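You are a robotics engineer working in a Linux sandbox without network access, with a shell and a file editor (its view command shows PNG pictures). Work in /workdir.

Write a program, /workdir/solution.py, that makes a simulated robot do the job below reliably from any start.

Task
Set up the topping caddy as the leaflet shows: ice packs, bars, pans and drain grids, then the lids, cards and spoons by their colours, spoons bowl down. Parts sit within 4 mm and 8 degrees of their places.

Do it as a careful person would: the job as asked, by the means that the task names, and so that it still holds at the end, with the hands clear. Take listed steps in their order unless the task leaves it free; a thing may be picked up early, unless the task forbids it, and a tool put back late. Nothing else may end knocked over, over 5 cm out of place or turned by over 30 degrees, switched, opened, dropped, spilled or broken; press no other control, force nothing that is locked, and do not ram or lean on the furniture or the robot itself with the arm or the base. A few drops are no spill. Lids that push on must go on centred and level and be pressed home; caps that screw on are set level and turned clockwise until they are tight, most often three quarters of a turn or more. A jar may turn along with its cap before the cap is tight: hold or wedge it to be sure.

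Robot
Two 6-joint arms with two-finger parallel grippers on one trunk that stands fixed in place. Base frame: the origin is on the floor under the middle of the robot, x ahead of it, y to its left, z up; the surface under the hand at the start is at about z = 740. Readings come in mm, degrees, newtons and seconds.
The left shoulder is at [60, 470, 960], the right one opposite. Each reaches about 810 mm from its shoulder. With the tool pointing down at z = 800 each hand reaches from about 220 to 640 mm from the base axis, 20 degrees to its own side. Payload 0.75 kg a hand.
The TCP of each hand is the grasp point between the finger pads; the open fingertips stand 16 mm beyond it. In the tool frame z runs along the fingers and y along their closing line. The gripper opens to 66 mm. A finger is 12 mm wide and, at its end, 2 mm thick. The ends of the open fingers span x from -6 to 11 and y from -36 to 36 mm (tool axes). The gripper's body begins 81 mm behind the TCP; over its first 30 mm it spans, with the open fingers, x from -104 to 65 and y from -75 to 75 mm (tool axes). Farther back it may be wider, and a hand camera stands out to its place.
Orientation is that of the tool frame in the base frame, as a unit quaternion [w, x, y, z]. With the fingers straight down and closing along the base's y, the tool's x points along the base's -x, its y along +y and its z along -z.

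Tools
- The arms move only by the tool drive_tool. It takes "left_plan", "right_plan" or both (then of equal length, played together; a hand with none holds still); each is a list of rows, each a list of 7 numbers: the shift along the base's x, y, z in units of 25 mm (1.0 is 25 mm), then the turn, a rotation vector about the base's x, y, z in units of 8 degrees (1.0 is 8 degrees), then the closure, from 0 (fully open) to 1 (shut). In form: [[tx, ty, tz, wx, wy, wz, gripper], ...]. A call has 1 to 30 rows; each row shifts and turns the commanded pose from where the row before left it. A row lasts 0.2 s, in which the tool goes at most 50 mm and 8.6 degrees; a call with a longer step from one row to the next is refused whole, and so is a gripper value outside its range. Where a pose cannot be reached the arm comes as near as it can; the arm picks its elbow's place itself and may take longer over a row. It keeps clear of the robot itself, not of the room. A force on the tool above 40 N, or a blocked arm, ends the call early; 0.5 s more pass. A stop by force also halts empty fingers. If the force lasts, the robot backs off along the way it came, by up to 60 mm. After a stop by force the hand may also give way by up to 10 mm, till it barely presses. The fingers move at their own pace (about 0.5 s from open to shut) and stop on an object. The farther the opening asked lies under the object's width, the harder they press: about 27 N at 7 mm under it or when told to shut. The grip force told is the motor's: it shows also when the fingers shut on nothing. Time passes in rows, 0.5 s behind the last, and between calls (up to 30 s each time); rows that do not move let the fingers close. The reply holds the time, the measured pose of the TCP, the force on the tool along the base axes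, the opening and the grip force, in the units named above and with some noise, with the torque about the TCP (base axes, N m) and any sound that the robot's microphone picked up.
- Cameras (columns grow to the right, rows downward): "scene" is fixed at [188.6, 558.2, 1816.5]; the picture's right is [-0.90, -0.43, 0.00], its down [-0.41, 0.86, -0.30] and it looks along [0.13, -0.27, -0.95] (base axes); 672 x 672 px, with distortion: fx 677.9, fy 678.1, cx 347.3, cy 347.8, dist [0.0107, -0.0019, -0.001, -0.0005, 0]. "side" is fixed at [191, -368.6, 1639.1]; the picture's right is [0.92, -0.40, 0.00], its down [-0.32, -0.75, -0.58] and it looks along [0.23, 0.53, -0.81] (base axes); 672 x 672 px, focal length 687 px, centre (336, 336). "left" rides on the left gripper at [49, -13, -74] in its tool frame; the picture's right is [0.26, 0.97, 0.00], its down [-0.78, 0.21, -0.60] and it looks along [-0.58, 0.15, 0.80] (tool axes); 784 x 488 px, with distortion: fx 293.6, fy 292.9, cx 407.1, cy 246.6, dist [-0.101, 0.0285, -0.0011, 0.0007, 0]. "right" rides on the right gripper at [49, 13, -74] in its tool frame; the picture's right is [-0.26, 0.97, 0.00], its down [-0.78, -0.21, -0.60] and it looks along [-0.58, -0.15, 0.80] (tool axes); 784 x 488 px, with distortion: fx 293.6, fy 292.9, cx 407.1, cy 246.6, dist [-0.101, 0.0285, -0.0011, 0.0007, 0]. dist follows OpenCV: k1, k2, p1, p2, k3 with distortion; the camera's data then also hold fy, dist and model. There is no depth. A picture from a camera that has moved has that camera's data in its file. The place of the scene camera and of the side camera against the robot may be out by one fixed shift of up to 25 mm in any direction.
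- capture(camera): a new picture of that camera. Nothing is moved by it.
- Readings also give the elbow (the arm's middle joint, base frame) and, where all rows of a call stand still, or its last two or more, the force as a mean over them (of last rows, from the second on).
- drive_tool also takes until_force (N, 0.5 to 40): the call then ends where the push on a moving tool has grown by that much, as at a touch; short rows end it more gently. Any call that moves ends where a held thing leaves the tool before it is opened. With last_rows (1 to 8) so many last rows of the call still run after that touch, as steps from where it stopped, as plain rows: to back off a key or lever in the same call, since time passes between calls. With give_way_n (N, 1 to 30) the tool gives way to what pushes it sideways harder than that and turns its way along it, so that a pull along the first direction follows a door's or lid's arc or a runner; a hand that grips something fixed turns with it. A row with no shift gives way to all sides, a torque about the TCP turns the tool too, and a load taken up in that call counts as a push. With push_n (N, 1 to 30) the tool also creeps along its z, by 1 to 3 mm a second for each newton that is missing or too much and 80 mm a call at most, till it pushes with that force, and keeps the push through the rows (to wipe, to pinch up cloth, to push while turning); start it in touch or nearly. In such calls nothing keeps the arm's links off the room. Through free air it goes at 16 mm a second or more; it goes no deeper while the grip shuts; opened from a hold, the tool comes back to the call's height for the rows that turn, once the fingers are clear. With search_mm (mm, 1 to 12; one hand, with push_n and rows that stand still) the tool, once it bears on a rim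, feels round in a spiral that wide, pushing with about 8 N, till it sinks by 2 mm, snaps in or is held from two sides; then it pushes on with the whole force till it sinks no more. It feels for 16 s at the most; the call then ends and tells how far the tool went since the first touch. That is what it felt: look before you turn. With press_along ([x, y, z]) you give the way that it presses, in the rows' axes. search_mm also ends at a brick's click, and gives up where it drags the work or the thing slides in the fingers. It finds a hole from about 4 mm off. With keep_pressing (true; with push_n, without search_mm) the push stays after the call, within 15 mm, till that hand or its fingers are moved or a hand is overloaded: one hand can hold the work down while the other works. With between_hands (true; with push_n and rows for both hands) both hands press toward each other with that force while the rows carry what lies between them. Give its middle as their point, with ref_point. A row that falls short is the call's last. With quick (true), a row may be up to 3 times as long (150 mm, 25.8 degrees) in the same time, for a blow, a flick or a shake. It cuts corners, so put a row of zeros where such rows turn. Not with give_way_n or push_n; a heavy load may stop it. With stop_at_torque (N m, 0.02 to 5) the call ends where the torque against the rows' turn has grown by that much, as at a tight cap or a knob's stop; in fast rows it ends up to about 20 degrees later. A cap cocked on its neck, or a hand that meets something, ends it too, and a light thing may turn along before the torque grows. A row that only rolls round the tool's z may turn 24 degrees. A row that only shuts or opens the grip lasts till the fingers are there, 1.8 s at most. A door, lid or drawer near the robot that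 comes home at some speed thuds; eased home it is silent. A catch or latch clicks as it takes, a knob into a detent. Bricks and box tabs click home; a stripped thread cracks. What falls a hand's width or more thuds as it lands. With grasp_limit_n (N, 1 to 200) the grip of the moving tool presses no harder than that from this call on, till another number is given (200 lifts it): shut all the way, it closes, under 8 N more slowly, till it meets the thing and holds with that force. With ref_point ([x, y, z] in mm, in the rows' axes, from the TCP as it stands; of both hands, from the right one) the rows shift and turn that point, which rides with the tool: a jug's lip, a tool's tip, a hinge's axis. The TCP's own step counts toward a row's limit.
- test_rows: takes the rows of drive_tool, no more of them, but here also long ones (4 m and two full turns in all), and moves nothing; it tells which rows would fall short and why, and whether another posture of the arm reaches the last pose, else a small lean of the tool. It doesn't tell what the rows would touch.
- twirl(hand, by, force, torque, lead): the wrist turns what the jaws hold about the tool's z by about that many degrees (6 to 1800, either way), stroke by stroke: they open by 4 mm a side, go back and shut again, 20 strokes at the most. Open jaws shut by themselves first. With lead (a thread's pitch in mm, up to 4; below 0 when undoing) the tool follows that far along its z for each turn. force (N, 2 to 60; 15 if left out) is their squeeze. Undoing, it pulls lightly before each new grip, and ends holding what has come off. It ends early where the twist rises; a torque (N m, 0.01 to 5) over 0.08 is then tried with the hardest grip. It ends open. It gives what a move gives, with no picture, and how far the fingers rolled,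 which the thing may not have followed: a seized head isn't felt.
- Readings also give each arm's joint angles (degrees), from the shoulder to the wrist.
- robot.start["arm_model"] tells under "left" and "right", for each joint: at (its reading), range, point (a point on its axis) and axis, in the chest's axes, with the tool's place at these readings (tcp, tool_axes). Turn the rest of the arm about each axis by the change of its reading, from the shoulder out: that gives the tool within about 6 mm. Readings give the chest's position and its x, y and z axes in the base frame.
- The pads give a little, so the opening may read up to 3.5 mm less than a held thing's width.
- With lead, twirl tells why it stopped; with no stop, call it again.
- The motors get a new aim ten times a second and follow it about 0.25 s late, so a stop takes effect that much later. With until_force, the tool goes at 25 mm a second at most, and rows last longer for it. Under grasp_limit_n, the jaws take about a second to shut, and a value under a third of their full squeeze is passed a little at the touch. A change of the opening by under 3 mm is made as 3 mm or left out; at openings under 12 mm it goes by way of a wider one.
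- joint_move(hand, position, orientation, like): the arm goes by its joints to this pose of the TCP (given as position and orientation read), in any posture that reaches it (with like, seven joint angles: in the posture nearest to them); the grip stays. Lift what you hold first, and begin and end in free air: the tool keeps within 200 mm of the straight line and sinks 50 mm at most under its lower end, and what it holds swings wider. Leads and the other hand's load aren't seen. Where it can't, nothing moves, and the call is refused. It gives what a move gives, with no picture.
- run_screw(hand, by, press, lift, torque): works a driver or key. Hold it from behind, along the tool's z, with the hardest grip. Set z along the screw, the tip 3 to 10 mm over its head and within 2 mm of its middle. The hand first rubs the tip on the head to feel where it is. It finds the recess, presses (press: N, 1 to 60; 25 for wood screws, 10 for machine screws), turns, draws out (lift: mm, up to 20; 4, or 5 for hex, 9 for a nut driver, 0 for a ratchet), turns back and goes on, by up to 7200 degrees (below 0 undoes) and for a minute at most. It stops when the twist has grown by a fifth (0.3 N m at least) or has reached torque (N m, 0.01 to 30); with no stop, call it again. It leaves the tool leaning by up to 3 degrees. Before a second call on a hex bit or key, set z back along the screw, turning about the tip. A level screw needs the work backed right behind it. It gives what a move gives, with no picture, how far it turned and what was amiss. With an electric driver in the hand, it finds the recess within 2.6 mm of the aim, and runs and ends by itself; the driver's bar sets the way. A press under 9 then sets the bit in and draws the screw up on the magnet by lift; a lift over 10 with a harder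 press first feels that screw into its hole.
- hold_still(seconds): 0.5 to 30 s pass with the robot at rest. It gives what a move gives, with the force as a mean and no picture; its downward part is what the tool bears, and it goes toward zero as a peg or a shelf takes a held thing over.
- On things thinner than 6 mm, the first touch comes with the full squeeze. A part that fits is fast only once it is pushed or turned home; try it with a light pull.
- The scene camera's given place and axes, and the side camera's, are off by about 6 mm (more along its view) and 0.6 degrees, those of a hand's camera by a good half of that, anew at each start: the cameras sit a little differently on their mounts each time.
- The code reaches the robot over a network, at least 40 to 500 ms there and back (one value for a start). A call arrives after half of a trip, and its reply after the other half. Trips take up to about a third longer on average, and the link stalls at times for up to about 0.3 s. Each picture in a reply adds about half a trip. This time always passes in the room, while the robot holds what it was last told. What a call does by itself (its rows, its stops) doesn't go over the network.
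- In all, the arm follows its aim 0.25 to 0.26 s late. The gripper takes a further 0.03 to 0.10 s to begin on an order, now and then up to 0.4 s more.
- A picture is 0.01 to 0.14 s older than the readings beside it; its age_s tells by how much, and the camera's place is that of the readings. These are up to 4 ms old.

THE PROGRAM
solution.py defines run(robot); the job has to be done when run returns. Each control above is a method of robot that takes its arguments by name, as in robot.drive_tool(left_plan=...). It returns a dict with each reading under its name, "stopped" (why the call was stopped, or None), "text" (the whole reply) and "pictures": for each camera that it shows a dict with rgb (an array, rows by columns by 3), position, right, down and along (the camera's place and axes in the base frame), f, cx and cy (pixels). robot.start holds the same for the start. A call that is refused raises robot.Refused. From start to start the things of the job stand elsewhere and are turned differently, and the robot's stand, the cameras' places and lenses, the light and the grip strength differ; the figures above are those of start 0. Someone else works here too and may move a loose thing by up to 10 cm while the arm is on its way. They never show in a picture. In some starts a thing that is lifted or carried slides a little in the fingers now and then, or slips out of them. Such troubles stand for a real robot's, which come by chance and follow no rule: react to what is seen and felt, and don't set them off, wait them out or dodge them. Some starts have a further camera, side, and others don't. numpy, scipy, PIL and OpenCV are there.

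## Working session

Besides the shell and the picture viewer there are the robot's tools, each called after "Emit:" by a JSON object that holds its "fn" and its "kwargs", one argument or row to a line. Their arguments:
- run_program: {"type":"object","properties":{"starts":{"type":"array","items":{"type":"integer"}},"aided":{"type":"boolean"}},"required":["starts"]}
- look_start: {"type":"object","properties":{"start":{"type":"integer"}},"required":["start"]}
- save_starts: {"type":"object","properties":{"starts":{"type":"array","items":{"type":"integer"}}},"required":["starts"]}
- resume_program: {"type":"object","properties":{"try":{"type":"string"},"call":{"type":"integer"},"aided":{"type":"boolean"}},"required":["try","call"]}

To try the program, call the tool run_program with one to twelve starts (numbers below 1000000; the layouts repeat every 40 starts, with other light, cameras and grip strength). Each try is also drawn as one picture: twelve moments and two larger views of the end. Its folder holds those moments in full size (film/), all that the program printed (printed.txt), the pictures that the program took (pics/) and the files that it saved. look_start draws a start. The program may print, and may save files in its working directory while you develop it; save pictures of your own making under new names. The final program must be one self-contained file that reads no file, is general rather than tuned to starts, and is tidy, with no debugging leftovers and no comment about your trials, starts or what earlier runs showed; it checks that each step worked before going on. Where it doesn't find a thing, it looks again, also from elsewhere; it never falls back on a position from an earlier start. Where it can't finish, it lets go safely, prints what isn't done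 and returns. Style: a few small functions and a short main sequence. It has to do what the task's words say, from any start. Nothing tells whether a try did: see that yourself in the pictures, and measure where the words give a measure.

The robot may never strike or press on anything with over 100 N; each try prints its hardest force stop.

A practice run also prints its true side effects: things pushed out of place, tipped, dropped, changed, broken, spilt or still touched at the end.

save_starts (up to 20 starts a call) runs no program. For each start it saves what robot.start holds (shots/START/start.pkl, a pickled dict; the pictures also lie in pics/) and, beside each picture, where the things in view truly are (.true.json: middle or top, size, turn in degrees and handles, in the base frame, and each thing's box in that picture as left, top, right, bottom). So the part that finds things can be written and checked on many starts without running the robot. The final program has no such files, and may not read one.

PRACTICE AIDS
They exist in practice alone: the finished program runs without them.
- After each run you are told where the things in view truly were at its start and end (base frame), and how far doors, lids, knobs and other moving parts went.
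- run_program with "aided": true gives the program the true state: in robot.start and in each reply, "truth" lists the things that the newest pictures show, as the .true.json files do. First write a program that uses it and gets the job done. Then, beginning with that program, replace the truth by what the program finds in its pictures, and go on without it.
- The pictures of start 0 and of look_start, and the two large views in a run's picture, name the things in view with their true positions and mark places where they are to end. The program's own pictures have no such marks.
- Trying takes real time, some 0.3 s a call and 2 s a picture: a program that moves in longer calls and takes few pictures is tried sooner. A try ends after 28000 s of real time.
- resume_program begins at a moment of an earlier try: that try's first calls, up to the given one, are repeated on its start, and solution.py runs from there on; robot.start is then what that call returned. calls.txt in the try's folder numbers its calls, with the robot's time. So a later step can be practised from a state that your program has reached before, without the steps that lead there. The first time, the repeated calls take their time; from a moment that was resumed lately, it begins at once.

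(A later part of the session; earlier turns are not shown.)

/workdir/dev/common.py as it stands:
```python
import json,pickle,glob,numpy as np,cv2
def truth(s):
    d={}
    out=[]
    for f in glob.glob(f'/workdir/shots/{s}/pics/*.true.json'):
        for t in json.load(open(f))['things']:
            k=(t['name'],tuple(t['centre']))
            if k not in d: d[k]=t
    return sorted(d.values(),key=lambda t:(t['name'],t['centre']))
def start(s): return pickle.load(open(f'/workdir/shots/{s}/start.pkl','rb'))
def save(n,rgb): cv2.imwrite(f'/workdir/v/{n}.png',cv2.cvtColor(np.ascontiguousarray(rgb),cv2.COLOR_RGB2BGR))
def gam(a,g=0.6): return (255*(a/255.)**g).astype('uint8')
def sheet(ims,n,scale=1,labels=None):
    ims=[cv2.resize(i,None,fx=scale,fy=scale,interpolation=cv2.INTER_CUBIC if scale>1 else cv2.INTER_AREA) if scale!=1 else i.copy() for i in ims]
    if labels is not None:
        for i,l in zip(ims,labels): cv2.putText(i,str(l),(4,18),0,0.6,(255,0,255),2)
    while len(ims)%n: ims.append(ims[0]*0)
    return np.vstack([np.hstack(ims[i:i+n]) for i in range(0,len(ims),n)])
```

View /workdir/v/a.png

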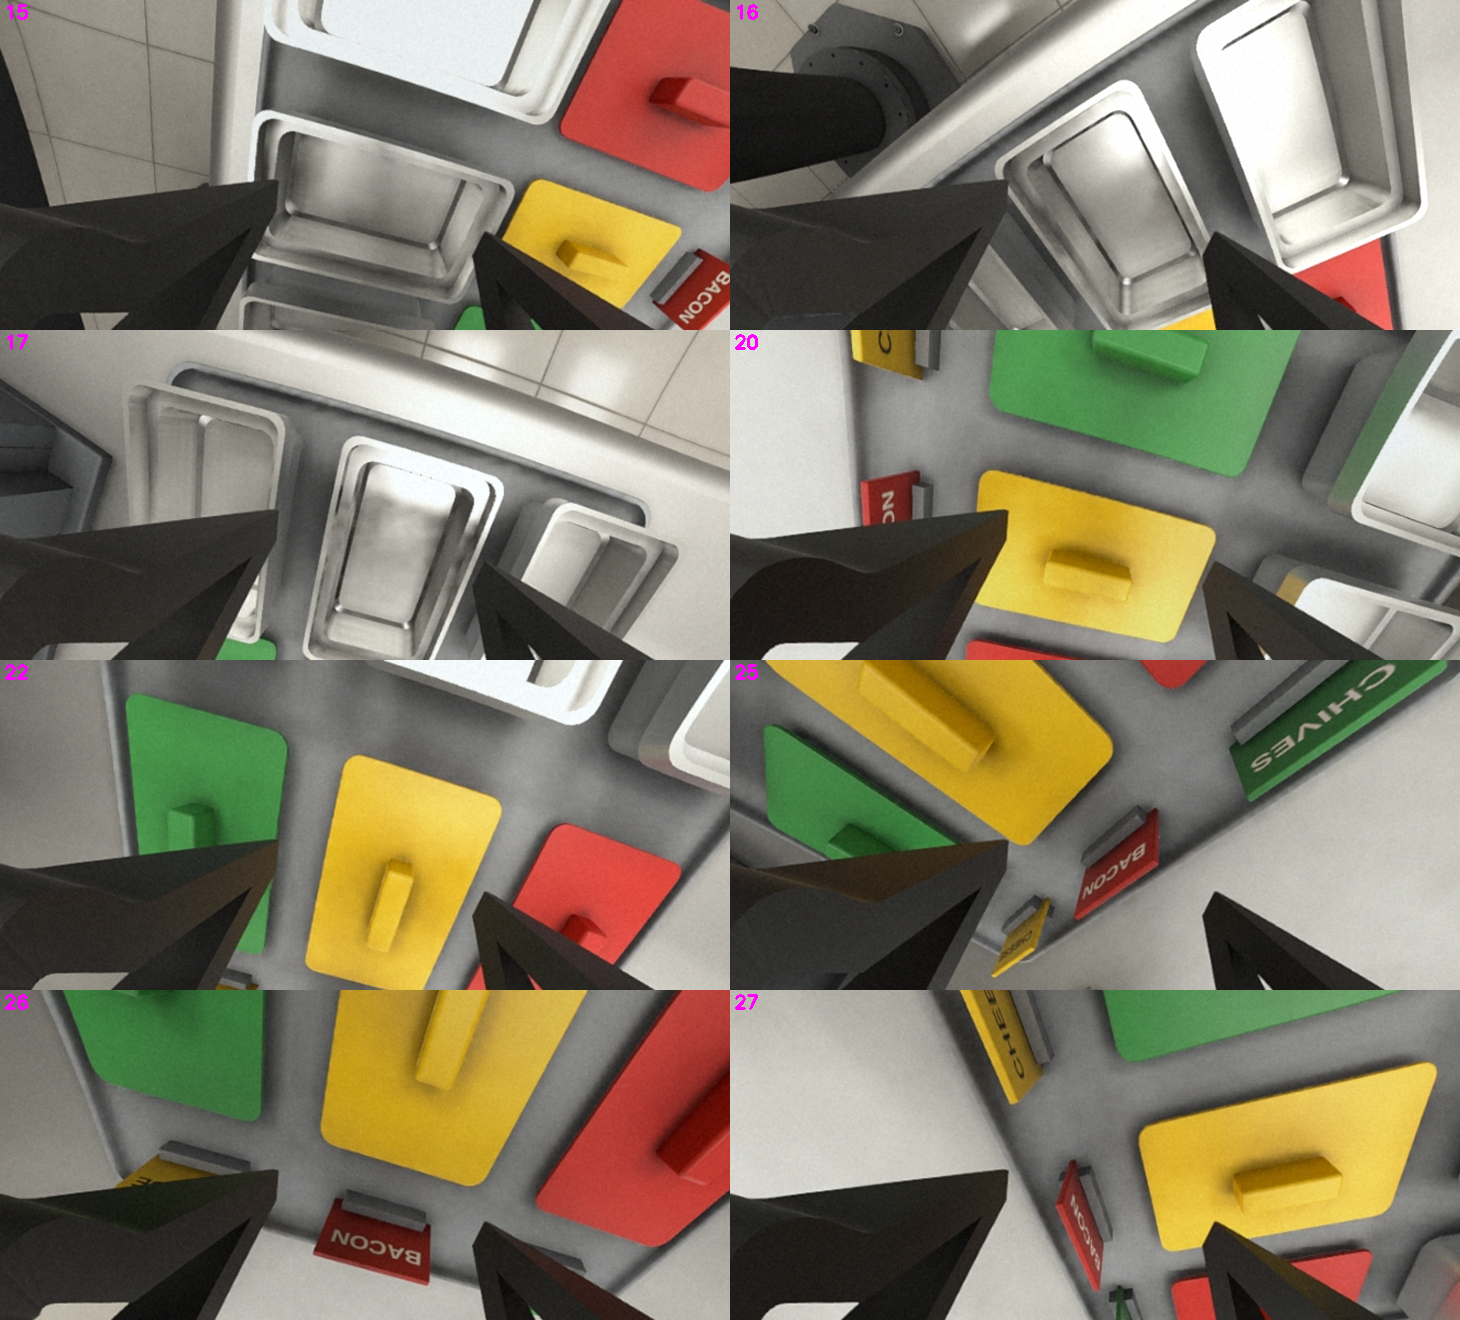

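View /workdir/v/b.png

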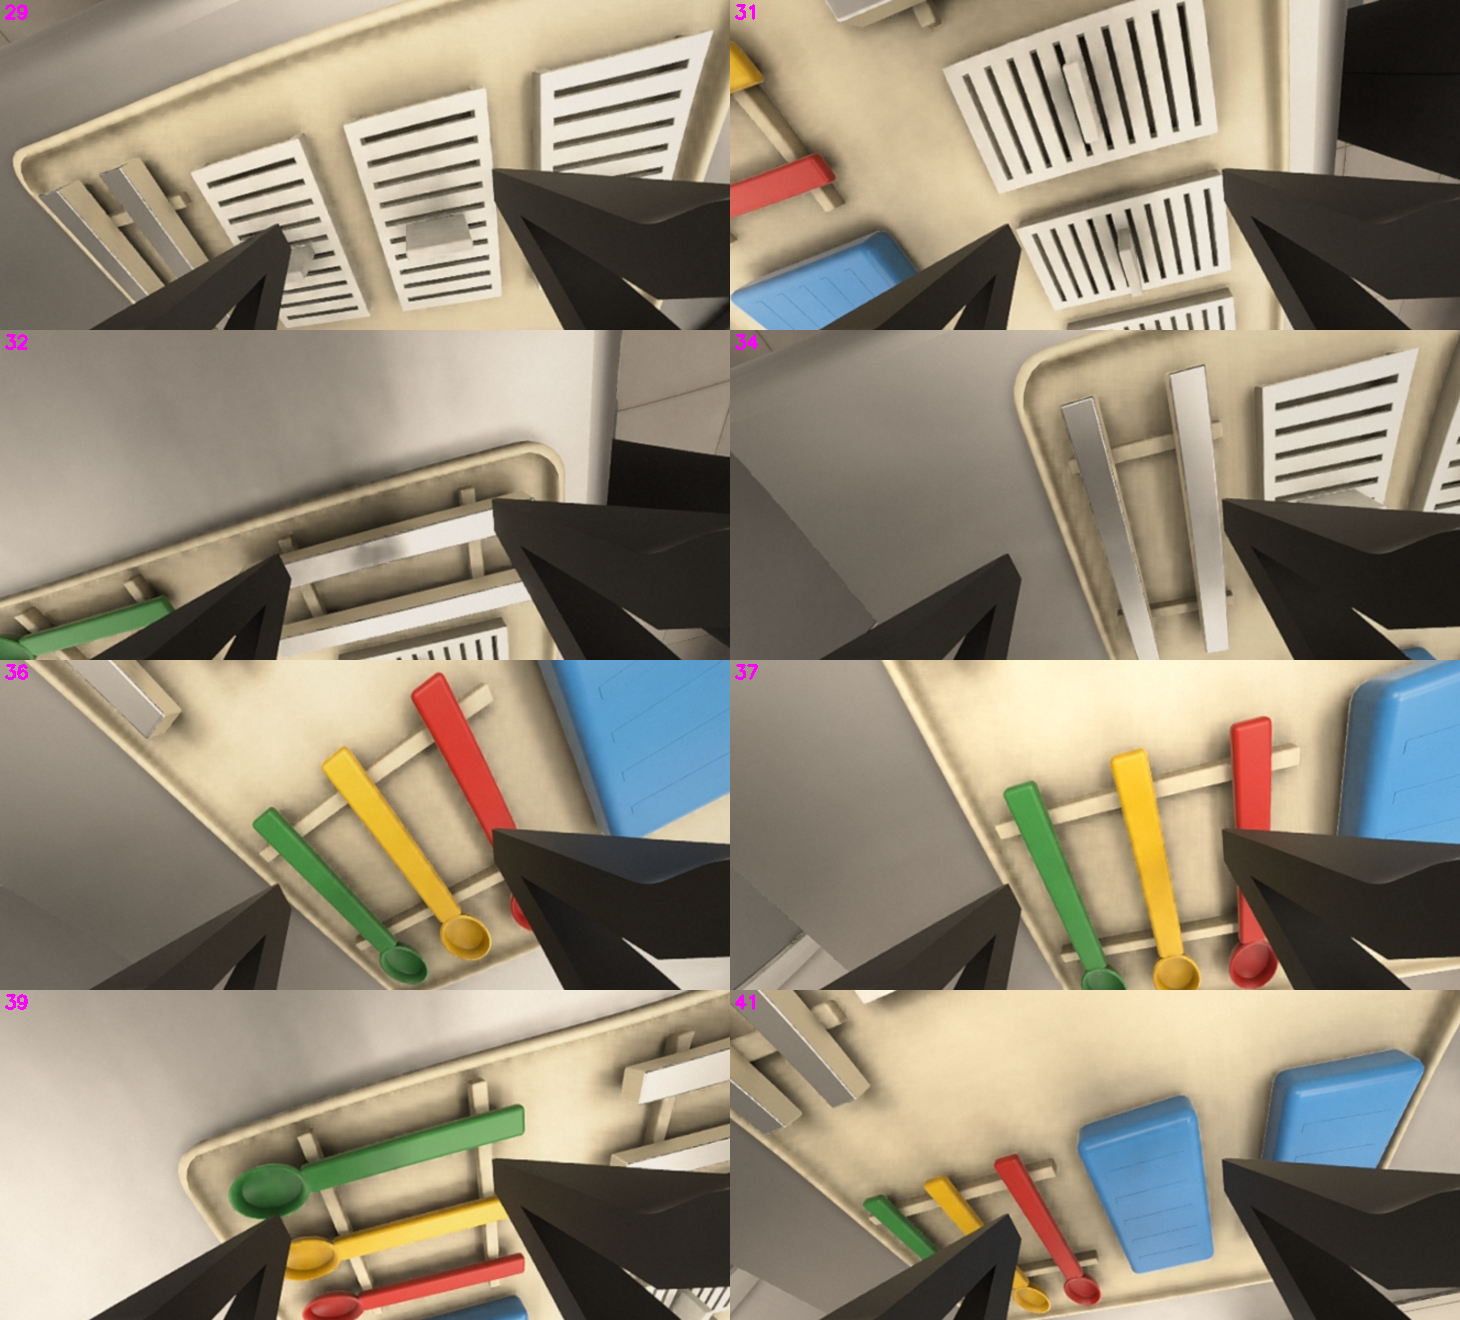

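```bash
cd /workdir/dev; cat >> common.py <<'E'
from scipy.spatial.transform import Rotation as Rot
def pose(p=(0,0,0),yaw=0,R=None):
    T=np.eye(4); T[:3,3]=p; T[:3,:3]=Rot.from_euler('z',yaw,degrees=True).as_matrix() if R is None else R; return T
def camT(pic):
    R=np.array([pic['right'],pic['down'],pic['along']],float).T; u,_,v=np.linalg.svd(R)
    return pose(pic['position'],R=u@v)
def proj(pic,Pc):
    z=np.maximum(Pc[...,2],1e-3); x=Pc[...,0]/z; y=Pc[...,1]/z
    k1,k2,p1,p2,k3=pic.get('dist',[0]*5); r=np.minimum(x*x+y*y,4.)
    g=1+r*(k1+r*(k2+r*k3))
    return np.stack([pic['f']*(x*g+2*p1*x*y+p2*(r+2*x*x))+pic['cx'],pic.get('fy',pic['f'])*(y*g+p1*(r+2*y*y)+2*p2*x*y)+pic['cy']],-1)
def app(T,P): return P@T[:3,:3].T+T[:3,3]
inv=np.linalg.inv
def rectify(pic,Tco,z,xr,yr,res=3,axis='z'):
    xs=np.arange(xr[0],xr[1],1/res); ys=np.arange(yr[1],yr[0],-1/res)
    X,Y=np.meshgrid(xs,ys); Z=X*0+z
    P={'z':[X,Y,Z],'y':[X,Z,Y],'x':[Z,X,Y]}[axis]
    uv=proj(pic,app(Tco,np.stack(P,-1))).astype('float32')
    im=cv2.remap(pic['rgb'],uv[...,0],uv[...,1],cv2.INTER_CUBIC)
    return im
def grid(im,xr,yr,res,step=20):
    im=im.copy()
    for x in range(int(np.ceil(xr[0]/step)*step),int(xr[1]),step):
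        c=int(round((x-xr[0])*res)); im[::6,c]=(255,0,0); cv2.putText(im,str(x),(c+1,10),0,0.33,(255,0,0),1)
    for y in range(int(np.ceil(yr[0]/step+1e-6)*step),int(yr[1]),step):
        c=int(round((yr[1]-y)*res)); im[c,::6]=(255,0,0); cv2.putText(im,str(y),(1,c-1),0,0.33,(255,0,0),1)
    return im
E
python3 -c "
from common import *
V=pickle.load(open('../runs/004_start0/views.pkl','rb'))
C=pose([416,248,740],-22)
ims=[]
for i in [0,2,10,14]:
    p=V[i]['pic']; ims.append(grid(gam(rectify(p,inv(camT(p))@C,70,(-150,150),(-120,120),2.5)),(-150,150),(-120,120),2.5))
save('a',sheet(ims,2))
"
```

```text
(no output)
```

View /workdir/v/a.png

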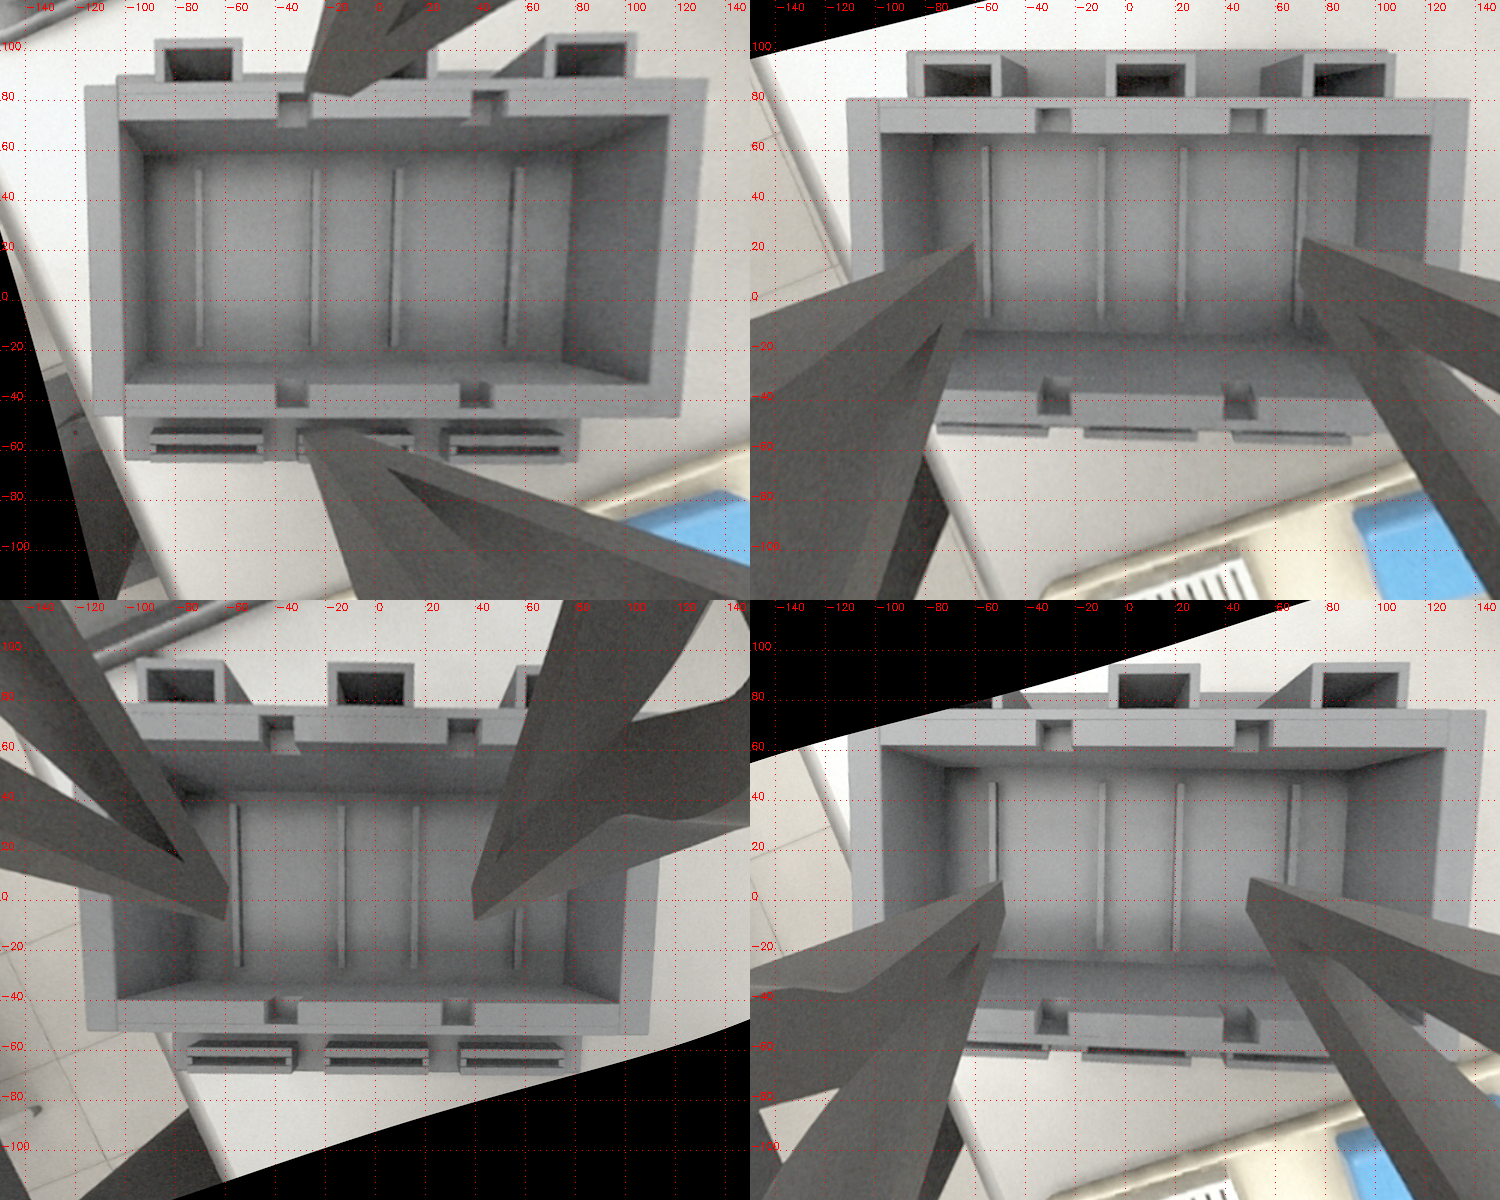

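```bash
cd /workdir/dev; cat > meas.py <<'E'
"""dev tool: parametric multi-view edge fit"""
from common import *
from scipy.optimize import least_squares
from scipy.ndimage import map_coordinates
def se3(v):
    T=np.eye(4); T[:3,:3]=Rot.from_rotvec(v[3:]).as_matrix(); T[:3,3]=v[:3]; return T
def inside(P,B): return ((P[:,None]>B[None,:,0])&(P[:,None]<B[None,:,1])).all(2).any(1)
def box_samples(B,step=4):
    """returns (box idx, fractional coords, axis)"""
    out=[]
    for b,(lo,hi) in enumerate(B):
        for a in range(3):
            u,v=[k for k in range(3) if k!=a]
            n=max(int((hi[a]-lo[a])/step),1)
            if hi[a]-lo[a]<5: continue
            for su in (0,1):
                for sv in (0,1):
                    F=np.zeros((n,3)); F[:,a]=(np.arange(n)+.5)/n; F[:,u]=su; F[:,v]=sv
                    P=lo+F*(hi-lo); cnt=0
                    for du in (-.2,.2):
                        for dv in (-.2,.2):
                            d=np.zeros(3); d[u]=du; d[v]=dv; cnt=cnt+inside(P+d,B)
                    for f in F[(cnt==1)|(cnt==3)]: out.append((b,*f,a))
    return np.array(out)
def box_points(B,S):
    b=S[:,0].astype(int); return B[b,0]+S[:,1:4]*(B[b,1]-B[b,0]),np.eye(3)[S[:,4].astype(int)]
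def hidden(P,eye,B,shr=.3):
    d=(eye-P)[:,None]; d=np.where(abs(d)<1e-9,1e-9,d)
    a=(B[None,:,0]+shr-P[:,None])/d; b=(B[None,:,1]-shr-P[:,None])/d
    t0=np.minimum(a,b).max(2); t1=np.maximum(a,b).min(2)
    return ((t0<t1)&(t1>1e-3)&(t0<1)).any(1)
def logim(pic,s=0.7):
    if ('L',s) not in pic: pic['L',s]=cv2.GaussianBlur(np.log(pic['rgb'].astype('float32')+20),(0,0),s)
    return pic['L',s]
def fmask(pic,hand):
    m=np.ones(pic['rgb'].shape[:2],'uint8')
    l=[np.array([[0,160],[100,172],[318,158],[320,195],[175,470],[150,488],[0,488]]),np.array([[498,202],[630,298],[784,318],[784,488],[530,488],[484,228]])]
    if hand=='right': l=[np.array([[784,150],[700,165],[503,147],[503,182],[660,470],[690,488],[784,488]]),np.array([[315,198],[190,285],[0,325],[0,488],[282,488],[330,220]])]
    if hand in('left','right'): cv2.fillPoly(m,l,0)
    return m
def search(pic,uv,n,R,s=0.7,thr=0.012,sig=None):
    L=logim(pic,s); t=np.stack([-n[:,1],n[:,0]],1); k=np.arange(-R-1,R+1.01,.5)
    prof=0
    for o in (-2,-1,0,1,2):
        Q=(uv[:,None]+k[None,:,None]*n[:,None]+o*t[:,None]).astype('float32')
        prof=prof+cv2.remap(L,Q[...,0],Q[...,1],cv2.INTER_CUBIC,borderMode=cv2.BORDER_REPLICATE)/5
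    g=np.sqrt(((prof[:,2:]-prof[:,:-2])**2).mean(2)); k=k[1:-1]
    pk=(g[:,1:-1]>=g[:,2:])&(g[:,1:-1]>g[:,:-2])&(g[:,1:-1]>thr)
    sc=pk*np.sqrt(g[:,1:-1])*np.exp(-.5*(k[1:-1]/(sig or R/1.5))**2)
    j=sc.argmax(1); i=np.arange(len(j)); a,b,c=g[i,j],g[i,j+1],g[i,j+2]
    return k[j+1]+.25*(a-c)/np.minimum(a-2*b+c,-1e-9),(sc[i,j]>0)*b
def normals(pic,T,P,D):
    uv=proj(pic,app(T,P)); d=proj(pic,app(T,P+D))-uv; l=np.linalg.norm(d,axis=1,keepdims=True)+1e-9; d/=l
    return uv,np.stack([-d[:,1],d[:,0]],1),l[:,0]
def usable(pic,uv,mask):
    h,w=mask.shape; ok=(uv[:,0]>4)&(uv[:,0]<w-5)&(uv[:,1]>4)&(uv[:,1]<h-5)
    return ok&(mask[np.clip(uv[:,1],0,h-1).astype(int),np.clip(uv[:,0],0,w-1).astype(int)]>0)
def bundle(views,Ts,model,par,free,Rs,prior=None,posefree=True):
    """model(par)->(P,D,B) with fixed sample topology; model.vis(par,T) optional"""
    par=dict(par)
    for R in Rs:
        P,D,B=model(par); obs=[]
        for v,T in zip(views,Ts):
            pic=v['pic']; uv,n,l=normals(pic,T,P,D); eye=inv(T)[:3,3]
            ok=usable(pic,uv,fmask(pic,v['hand']))&~hidden(P,eye,B)&(l>.25)&(app(T,P)[:,2]>20)
            if hasattr(model,'vis'): ok&=model.vis(par,T,P,D)
            i=np.where(ok)[0]; d,g=search(pic,uv[i],n[i],R,0.7 if R<6 else 1.2); k=g>0
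            obs.append((i[k],uv[i][k]+d[k,None]*n[i][k],n[i][k],np.sqrt(g[k]/(g[k]+.03))))
        def res(x):
            p=dict(par); p.update(zip(free,x[:len(free)])); P=model(p)[0]; r=[]
            for j,(v,T,(i,q,n,w)) in enumerate(zip(views,Ts,obs)):
                dx=x[len(free)+6*j:][:6]*posefree
                r.append(w*((proj(v['pic'],app(T@se3(dx*[1,1,1,.01,.01,.01]),P[i]))-q)*n).sum(1))
            r.append((x[:len(free)]-[par[k] for k in free])*.2); r.append(x[len(free):]*.05)
            return np.concatenate(r)
        x=np.r_[[par[k] for k in free],np.zeros(6*len(views))]
        for it in range(4):
            r=res(x); J=np.stack([(res(x+np.eye(len(x))[k]*1e-3)-r)/1e-3 for k in range(len(x))],1) if it%2==0 else J
            w=1/np.sqrt(1+(r/(R/5))**2); x=x-np.linalg.lstsq(J*w[:,None],r*w,rcond=None)[0]
        par.update(zip(free,x[:len(free)]))
        Ts=[T@se3(x[len(free)+6*j:][:6]*[1,1,1,.01,.01,.01]*posefree) for j,T in enumerate(Ts)]
        print('R',R,'med',np.median(abs(r)).round(3),len(r))
    return Ts,par
def overlay(v,T,P,D,B,sc=2,g=0.6,vis=None):
    pic=v['pic']; im=cv2.resize(gam(pic['rgb'],g),None,fx=sc,fy=sc,interpolation=cv2.INTER_CUBIC)
    uv=proj(pic,app(T,P)); ok=usable(pic,uv,fmask(pic,v['hand']))&~hidden(P,inv(T)[:3,3],B)
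    if vis is not None: ok&=vis
    for q in uv[ok]: cv2.circle(im,tuple(np.round((q+.5)*sc-.5).astype(int)),1,(255,0,255),-1)
    return im
def coarse(v,T,P,D,B,R=40):
    pic=v['pic']; L=logim(pic,1.5).mean(2); gx=cv2.Sobel(L,-1,1,0)/8; gy=cv2.Sobel(L,-1,0,1)/8
    best=(-1,)
    for a in (-4,-2,0,2,4):
      for dz in (-8,0,8):
        T1=T@se3(np.array([0,0,dz,0,0,np.radians(a)]))
        uv,n,l=normals(pic,T1,P,D); ok=usable(pic,uv,fmask(pic,v['hand']))&~hidden(P,inv(T)[:3,3],B)
        uv,n=uv[ok][::3],n[ok][::3]; s=np.stack(np.meshgrid(np.arange(-R,R+1,2),np.arange(-R,R+1,2)),-1).reshape(-1,2)
        Q=np.round(uv[None]+s[:,None]).astype(int); X=np.clip(Q[...,0],0,L.shape[1]-1); Y=np.clip(Q[...,1],0,L.shape[0]-1)
        g=abs(gx[Y,X]*n[:,0]+gy[Y,X]*n[:,1]); m=np.hypot(gx[Y,X],gy[Y,X]); sc=((g/(m+1e-6))**4*m/(m+.015)).mean(1); j=sc.argmax()
        if sc[j]>best[0]:
            c=app(T1,P[ok]).mean(0); best=(sc[j],pose(np.r_[s[j]*c[2]/pic['f'],0])@T1)
    return best[1]
E
cat > m_caddy.py <<'E'
from meas import *
par=dict(X=122,Y=66.5,x=108,y=52.5,H=70,fl=8,nx=37,nw=7,ny=63,nz=58,r1=19,r2=78,rw=2,ry=45,rz=12,sx=74,sw=18,si=14,sy=86,sj=82,sz=68,by0=-110,by1=92,bz=6,cy=-95,ci=3,co=7,cz=22,cw=30,cj=27,sx0=74)
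def boxes(p):
    p=type('P',(),p); B=[]
    def b(x0,x1,y0,y1,z0,z1): B.append([[min(x0,x1),min(y0,y1),z0],[max(x0,x1),max(y0,y1),z1]])
    b(-p.X,p.X,p.by0,p.by1,0,p.bz); b(-p.x,p.x,-p.y,p.y,0,p.fl)
    for s in (-1,1):
        b(s*p.x,s*p.X,-p.Y,p.Y,0,p.H); b(-p.x,p.x,s*p.ny,s*p.Y,0,p.H); b(-p.x,p.x,s*p.y,s*p.ny,0,p.nz)
        for x0,x1 in ((-p.x,-p.nx-p.nw),(-p.nx+p.nw,p.nx-p.nw),(p.nx+p.nw,p.x)): b(x0,x1,s*p.y,s*p.ny,p.nz,p.H)
        for r in (p.r1,p.r2): b(s*r-p.rw,s*r+p.rw,-p.ry,p.ry,p.fl,p.rz)
    for k in (-1,0,1):
        c=k*p.sx; b(c-p.sw,c+p.sw,p.sj,p.sy,0,p.sz)
        for s in (-1,1): b(c+s*p.si,c+s*p.sw,p.Y,p.sj,0,p.sz)
        c=k*p.sx0
        for s in (-1,1):
            b(c-p.cw,c+p.cw,p.cy+s*p.ci,p.cy+s*p.co,0,p.cz); b(c+s*p.cj,c+s*p.cw,p.cy-p.ci,p.cy+p.ci,0,p.cz)
    return np.array(B,float)
def mk(par):
    S=box_samples(boxes(par))
    def model(p): B=boxes(p); return (*box_points(B,S),B)
    return model
if __name__=='__main__':
    V=pickle.load(open('../runs/004_start0/views.pkl','rb'))[:15]
    C=pose([416,248,740],-22)@pose([0,12,0])
    m=mk(par); P,D,B=m(par); k=(P[:,2]>69)|(abs(P[:,1])<50)
    Ts=[coarse(v,inv(camT(v['pic']))@C,P[k],D[k],B) for v in V]
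    m2=lambda p:(lambda P,D,B:(P[k],D[k],B))(*m(p))
    Ts,_=bundle(V,Ts,m2,par,[],[10,8])
    Ts,par=bundle(V,Ts,m2,par,['Y','x','y','fl','nx','nw','ny','r1','r2','rz'],[8,6,4,3])
    print({k:round(float(v),1) for k,v in par.items()})
    pickle.dump((Ts,par),open('cad.pkl','wb'))
    save('a',sheet([overlay(V[i],Ts[i],*m(par))[:700,300:1300] for i in (0,5,10,7)],2,0.8))
E
time python3 m_caddy.py
```

```text
R 10 med 0.977 8265
R 8 med 0.753 8242
R 8 med 0.369 8275
R 6 med 0.28 7452
R 4 med 0.26 9176
R 3 med 0.232 9143
{'X': 122.0, 'Y': 67.8, 'x': 108.3, 'y': 53.6, 'H': 70.0, 'fl': 13.0, 'nx': 38.2, 'nw': 6.9, 'ny': 63.6, 'nz': 58.0, 'r1': 20.3, 'r2': 79.7, 'rw': 2.0, 'ry': 45.0, 'rz': 13.0, 'sx': 74.0, 'sw': 18.0, 'si': 14.0, 'sy': 86.0, 'sj': 82.0, 'sz': 68.0, 'by0': -110.0, 'by1': 92.0, 'bz': 6.0, 'cy': -95.0, 'ci': 3.0, 'co': 7.0, 'cz': 22.0, 'cw': 30.0, 'cj': 27.0, 'sx0': 74.0}
real	0m8.157s
user	0m9.160s
sys	0m0.678s
```

View /workdir/v/a.png

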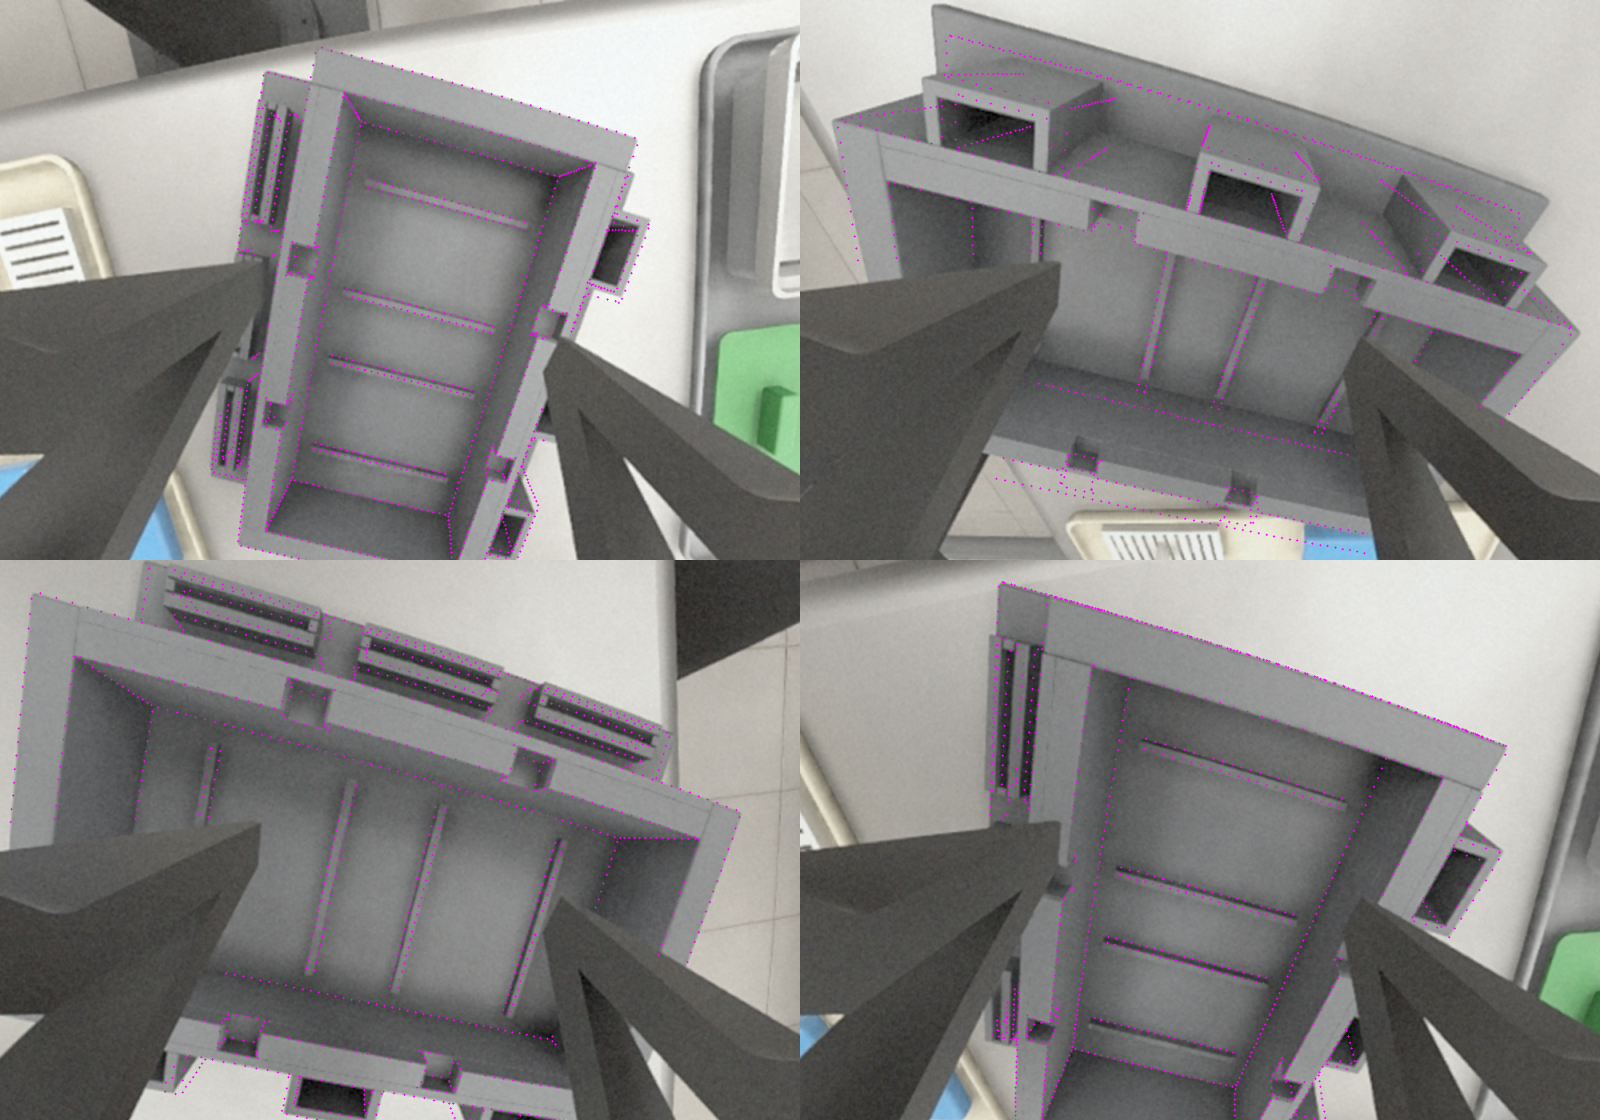

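```bash
cd /workdir/dev; cat > m_caddy2.py <<'E'
from m_caddy import *
V=pickle.load(open('../runs/004_start0/views.pkl','rb'))[:15]
Ts,par=pickle.load(open('cad.pkl','rb'))
par.update(fl=10,rz=13,sx=76,sx0=76,sy=89,sj=85,by1=98,by0=-104,sz=66,cy=-93,sw=18,si=14)
C=pose([416,248,740],-22)
# error rotation from the good views to re-seed the bad ones
good=[0,1,2,3,7,10,11,12,13,14]
for i in range(15):
    E=C@inv(Ts[i])@inv(camT(V[i]['pic']))
    print(i,np.degrees(Rot.from_matrix(E[:3,:3]).as_rotvec()).round(1),end='; ')
Vg=[V[i] for i in good]; Tg=[Ts[i] for i in good]
for Rs in ([6,5,4],[4,3],[3,2]):
    m=mk(par); Tg,par=bundle(Vg,Tg,m,par,[k for k in par if k not in('X','H')],Rs)
    print({k:round(float(v),1) for k,v in par.items()})
for i,T in zip(good,Tg): Ts[i]=T
pickle.dump((Ts,par),open('cad2.pkl','wb'))
ims=[grid(gam(rectify(V[i]['pic'],Ts[i],z,(-130,130),yr,6),.5),(-130,130),yr,6,10) for i,z,yr in ((10,par['cz'],(-110,-75)),(12,par['cz'],(-110,-75)),(14,par['sz'],(45,100)),(2,par['sz'],(45,100)))]
save('a',np.vstack(ims))
E
python3 m_caddy2.py
```

```text
0 [-4.6  3.  -0.2]; 1 [-4.   3.5  0.1]; 2 [-3.2  3.8  0.2]; 3 [-2.5  3.4  0.3]; 4 [-4.4  2.7 -0. ]; 5 [ 1.4 -0.7  0.7]; 6 [-3.4  2.3  0.8]; 7 [-3.1  2.7  0.9]; 8 [-2.6  3.   0.7]; 9 [2.8 0.6 0.1]; 10 [-4.7  1.2  0.6]; 11 [-5.   2.   0.2]; 12 [-4.6  3.   0.2]; 13 [-4.6  4.4  0.5]; 14 [-2.2  4.1  1. ]; R 6 med 0.41 10377
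R 5 med 0.316 10978
R 4 med 0.261 10679
{'X': 122.0, 'Y': 67.9, 'x': 108.3, 'y': 53.7, 'H': 70.0, 'fl': 12.4, 'nx': 38.0, 'nw': 6.6, 'ny': 63.7, 'nz': 58.3, 'r1': 20.7, 'r2': 79.2, 'rw': 1.0, 'ry': 44.2, 'rz': 12.1, 'sx': 76.1, 'sw': 17.4, 'si': 13.3, 'sy': 84.4, 'sj': 84.6, 'sz': 70.4, 'by0': -99.8, 'by1': 93.8, 'bz': 11.2, 'cy': -91.6, 'ci': 2.7, 'co': 7.4, 'cz': 25.5, 'cw': 28.7, 'cj': 27.7, 'sx0': 74.7}
R 4 med 0.166 7558
R 3 med 0.158 7515
{'X': 122.0, 'Y': 67.8, 'x': 108.3, 'y': 53.6, 'H': 70.0, 'fl': 12.8, 'nx': 37.9, 'nw': 6.5, 'ny': 63.7, 'nz': 58.5, 'r1': 20.7, 'r2': 79.2, 'rw': 1.0, 'ry': 44.2, 'rz': 12.1, 'sx': 76.1, 'sw': 17.4, 'si': 13.4, 'sy': 84.4, 'sj': 84.3, 'sz': 70.4, 'by0': -99.7, 'by1': 93.9, 'bz': 11.0, 'cy': -91.1, 'ci': 2.7, 'co': 7.5, 'cz': 26.7, 'cw': 28.8, 'cj': 27.7, 'sx0': 74.6}
R 3 med 0.155 7549
R 2 med 0.148 7461
{'X': 122.0, 'Y': 67.8, 'x': 108.3, 'y': 53.6, 'H': 70.0, 'fl': 12.8, 'nx': 37.9, 'nw': 6.5, 'ny': 63.7, 'nz': 58.5, 'r1': 20.7, 'r2': 79.2, 'rw': 1.0, 'ry': 44.2, 'rz': 12.1, 'sx': 76.1, 'sw': 17.4, 'si': 13.4, 'sy': 84.4, 'sj': 84.3, 'sz': 70.5, 'by0': -99.7, 'by1': 93.9, 'bz': 11.0, 'cy': -91.0, 'ci': 2.7, 'co': 7.5, 'cz': 26.8, 'cw': 28.9, 'cj': 28.5, 'sx0': 75.2}
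```

View /workdir/v/a.png

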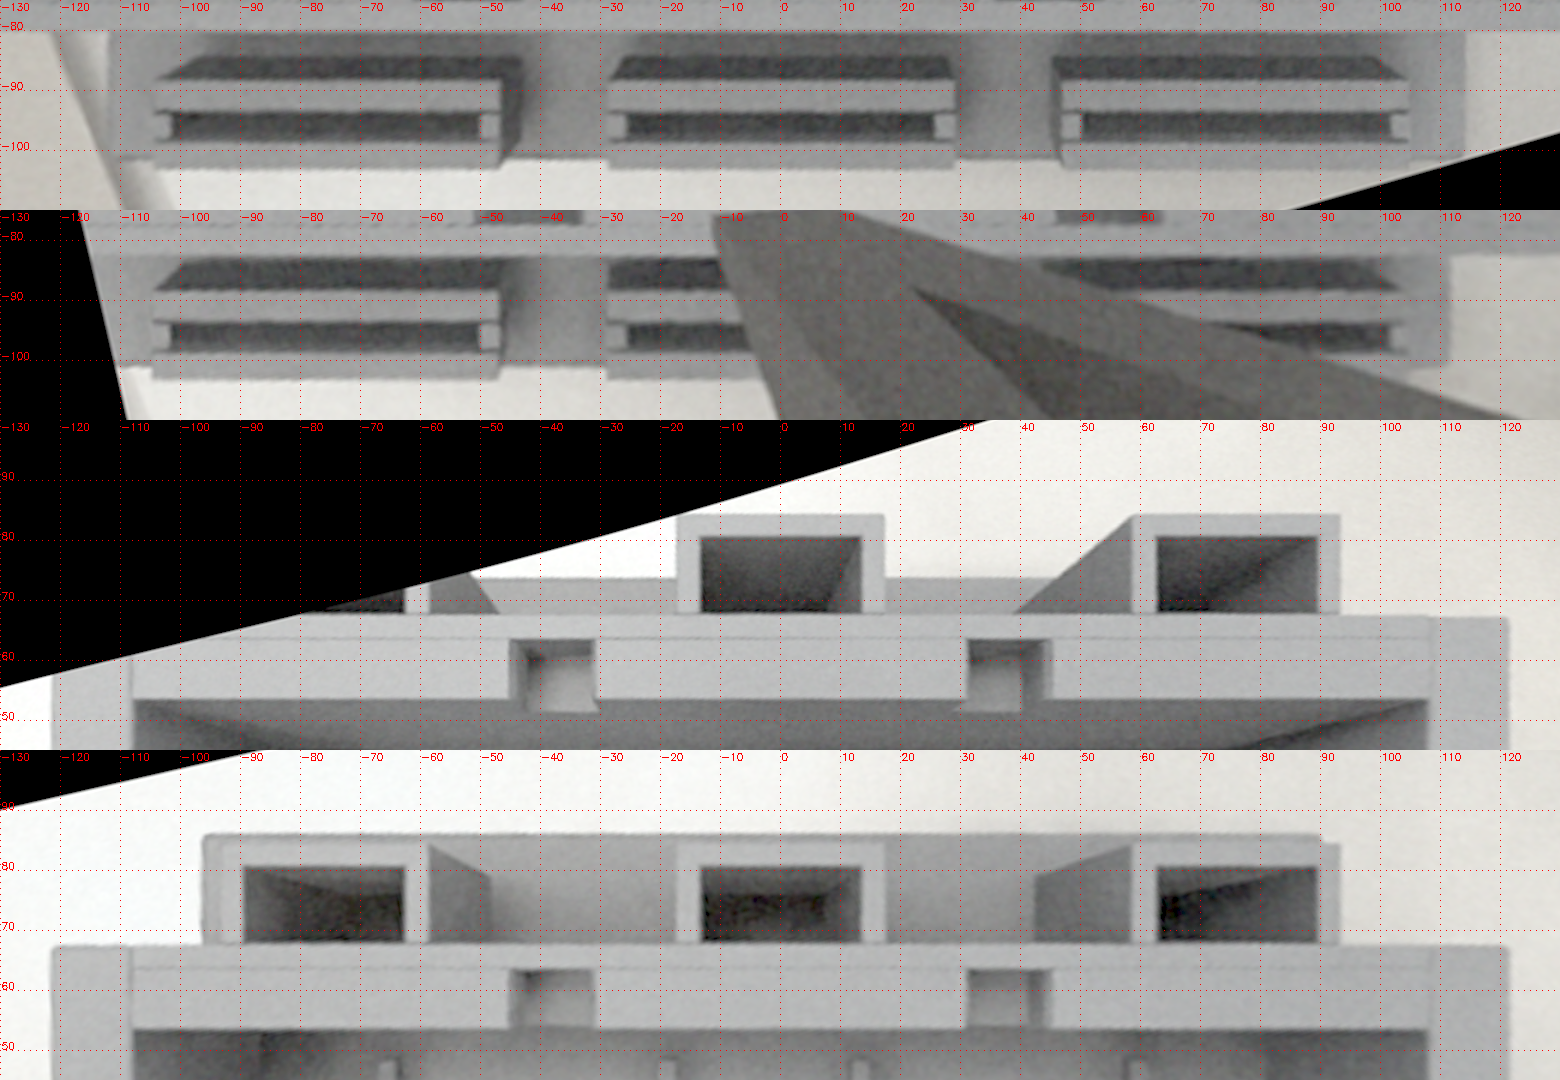

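```bash
cd /workdir/dev; cat > m_caddy3.py <<'E'
from m_caddy import *
V=pickle.load(open('../runs/004_start0/views.pkl','rb'))[:15]
Ts,par=pickle.load(open('cad2.pkl','rb'))
par.update(fl=10,rz=13,rw=2,r1=20.5,r2=79.5,sx=76,sx0=76,sy=84.5,sj=80.5,by1=94.5,by0=-107.5,sz=70,cy=-96,sw=17.5,si=13.5,bz=10,ci=2.5,co=7.5,cw=29,cj=26,cz=26,nw=7)
C=pose([416,248,740],-22)@pose([0,6.5,0])
m=mk(par)
for i in (4,5,6,8,9):
    r=V[i]['read']; p=np.array(r['left_position']); best=None
    E=pose(p)@se3(np.r_[0,0,0,np.radians([-3.6,2.8,.4])])@pose(-p)
    Ts[i]=coarse(V[i],inv(E@camT(V[i]['pic']))@C,*m(par),R=20)
Ts,_=bundle(V,Ts,m,par,[],[6,4,3])
for Rs in ([3,2],[2,2]):
    m=mk(par); Ts,par=bundle(V,Ts,m,par,[k for k in par if k not in('X','H')],Rs)
    print({k:round(float(v),1) for k,v in par.items()})
pickle.dump((Ts,par),open('cad3.pkl','wb'))
for v,T in zip(V,Ts):
    E=C@inv(T)@inv(camT(v['pic'])); p=np.array(v['read']['left_position'])
    print(np.degrees(Rot.from_matrix(E[:3,:3]).as_rotvec()).round(1),(app(E,p)-p).round(1),v['read']['left_joint angles'])
E
python3 m_caddy3.py
```

```text
R 6 med 0.382 14963
R 4 med 0.326 14981
R 3 med 0.311 14941
R 3 med 0.199 14976
R 2 med 0.203 15592
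{'X': 122.0, 'Y': 67.8, 'x': 108.3, 'y': 53.6, 'H': 70.0, 'fl': 12.5, 'nx': 38.1, 'nw': 6.7, 'ny': 63.7, 'nz': 58.2, 'r1': 20.8, 'r2': 79.6, 'rw': 1.9, 'ry': 43.5, 'rz': 12.5, 'sx': 76.3, 'sw': 17.4, 'si': 13.4, 'sy': 84.6, 'sj': 80.7, 'sz': 70.1, 'by0': -108.1, 'by1': 93.9, 'bz': 11.0, 'cy': -96.2, 'ci': 2.5, 'co': 7.5, 'cz': 26.2, 'cw': 29.0, 'cj': 25.9, 'sx0': 76.1}
R 2 med 0.15 10823
R 2 med 0.148 10827
{'X': 122.0, 'Y': 67.8, 'x': 108.3, 'y': 53.6, 'H': 70.0, 'fl': 12.6, 'nx': 38.0, 'nw': 6.6, 'ny': 63.7, 'nz': 58.2, 'r1': 20.8, 'r2': 79.6, 'rw': 1.9, 'ry': 43.5, 'rz': 12.5, 'sx': 76.3, 'sw': 17.4, 'si': 13.4, 'sy': 84.6, 'sj': 80.7, 'sz': 70.1, 'by0': -108.1, 'by1': 93.9, 'bz': 11.0, 'cy': -96.3, 'ci': 2.5, 'co': 7.5, 'cz': 26.2, 'cw': 29.0, 'cj': 26.2, 'sx0': 76.2}
[-4.5  3.2 -0.1] [-2.9  0.6  4.9] [31.4, 18.8, 0.0, 90.8, 2.4, 85.1, 8.8]
[-4.   3.7  0.1] [-4.1  2.2  2.1] [33.2, 19.6, 0.0, 90.3, -7.6, 83.3, -31.7]
[-3.3  3.8  0.2] [-3.6  3.8  0.1] [34.4, 18.2, 0.0, 93.3, -14.0, 74.3, -72.8]
[-3.   3.4  0.3] [-2.2  5.1 -0.1] [34.2, 15.6, 0.0, 96.9, -13.5, 62.4, -117.3]
[-4.4  2.5  0. ] [-0.3  2.6  3.2] [24.8, 27.2, 0.0, 86.3, 0.4, 68.1, -132.5]
[-4.   2.1  0.5] [-0.8  2.1  3.2] [22.2, 19.8, 0.0, 100.0, 0.9, 62.3, -90.7]
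[-3.8  2.3  0.8] [-1.9  1.7  2.6] [25.3, 11.3, 0.0, 112.5, 1.0, 57.6, -42.4]
[-3.1  2.7  0.9] [-3.   2.1  2.8] [34.0, 8.5, 0.0, 116.2, 0.2, 55.9, 11.5]
[-2.6  3.2  0.8] [-3.3  2.   2.8] [41.0, 13.1, 0.0, 108.7, -0.9, 58.4, 64.5]
[-2.8  3.3  0.3] [-3.   2.   3.3] [41.6, 22.2, 0.0, 94.6, -1.2, 64.2, 109.9]
[-4.4  1.2  0.6] [ 2.3 -0.2  8.2] [23.3, 20.1, 0.0, 101.8, 21.7, 60.7, 80.7]
[-5.   2.   0.2] [ 0.3 -0.3  8.1] [25.3, 27.2, 0.0, 88.8, 14.5, 78.1, 44.1]
[-4.8  3.2  0.1] [-2.1  0.6  5.6] [30.6, 31.5, 0.0, 81.4, 3.1, 86.9, 8.4]
[-3.8  4.1  0.5] [-3.7  2.9  2.2] [36.5, 31.3, 0.0, 83.7, -9.2, 83.8, -27.9]
[-2.5  4.1  0.9] [-4.1  5.7 -0.6] [40.5, 24.5, 0.0, 94.8, -19.0, 70.2, -63.1]
```

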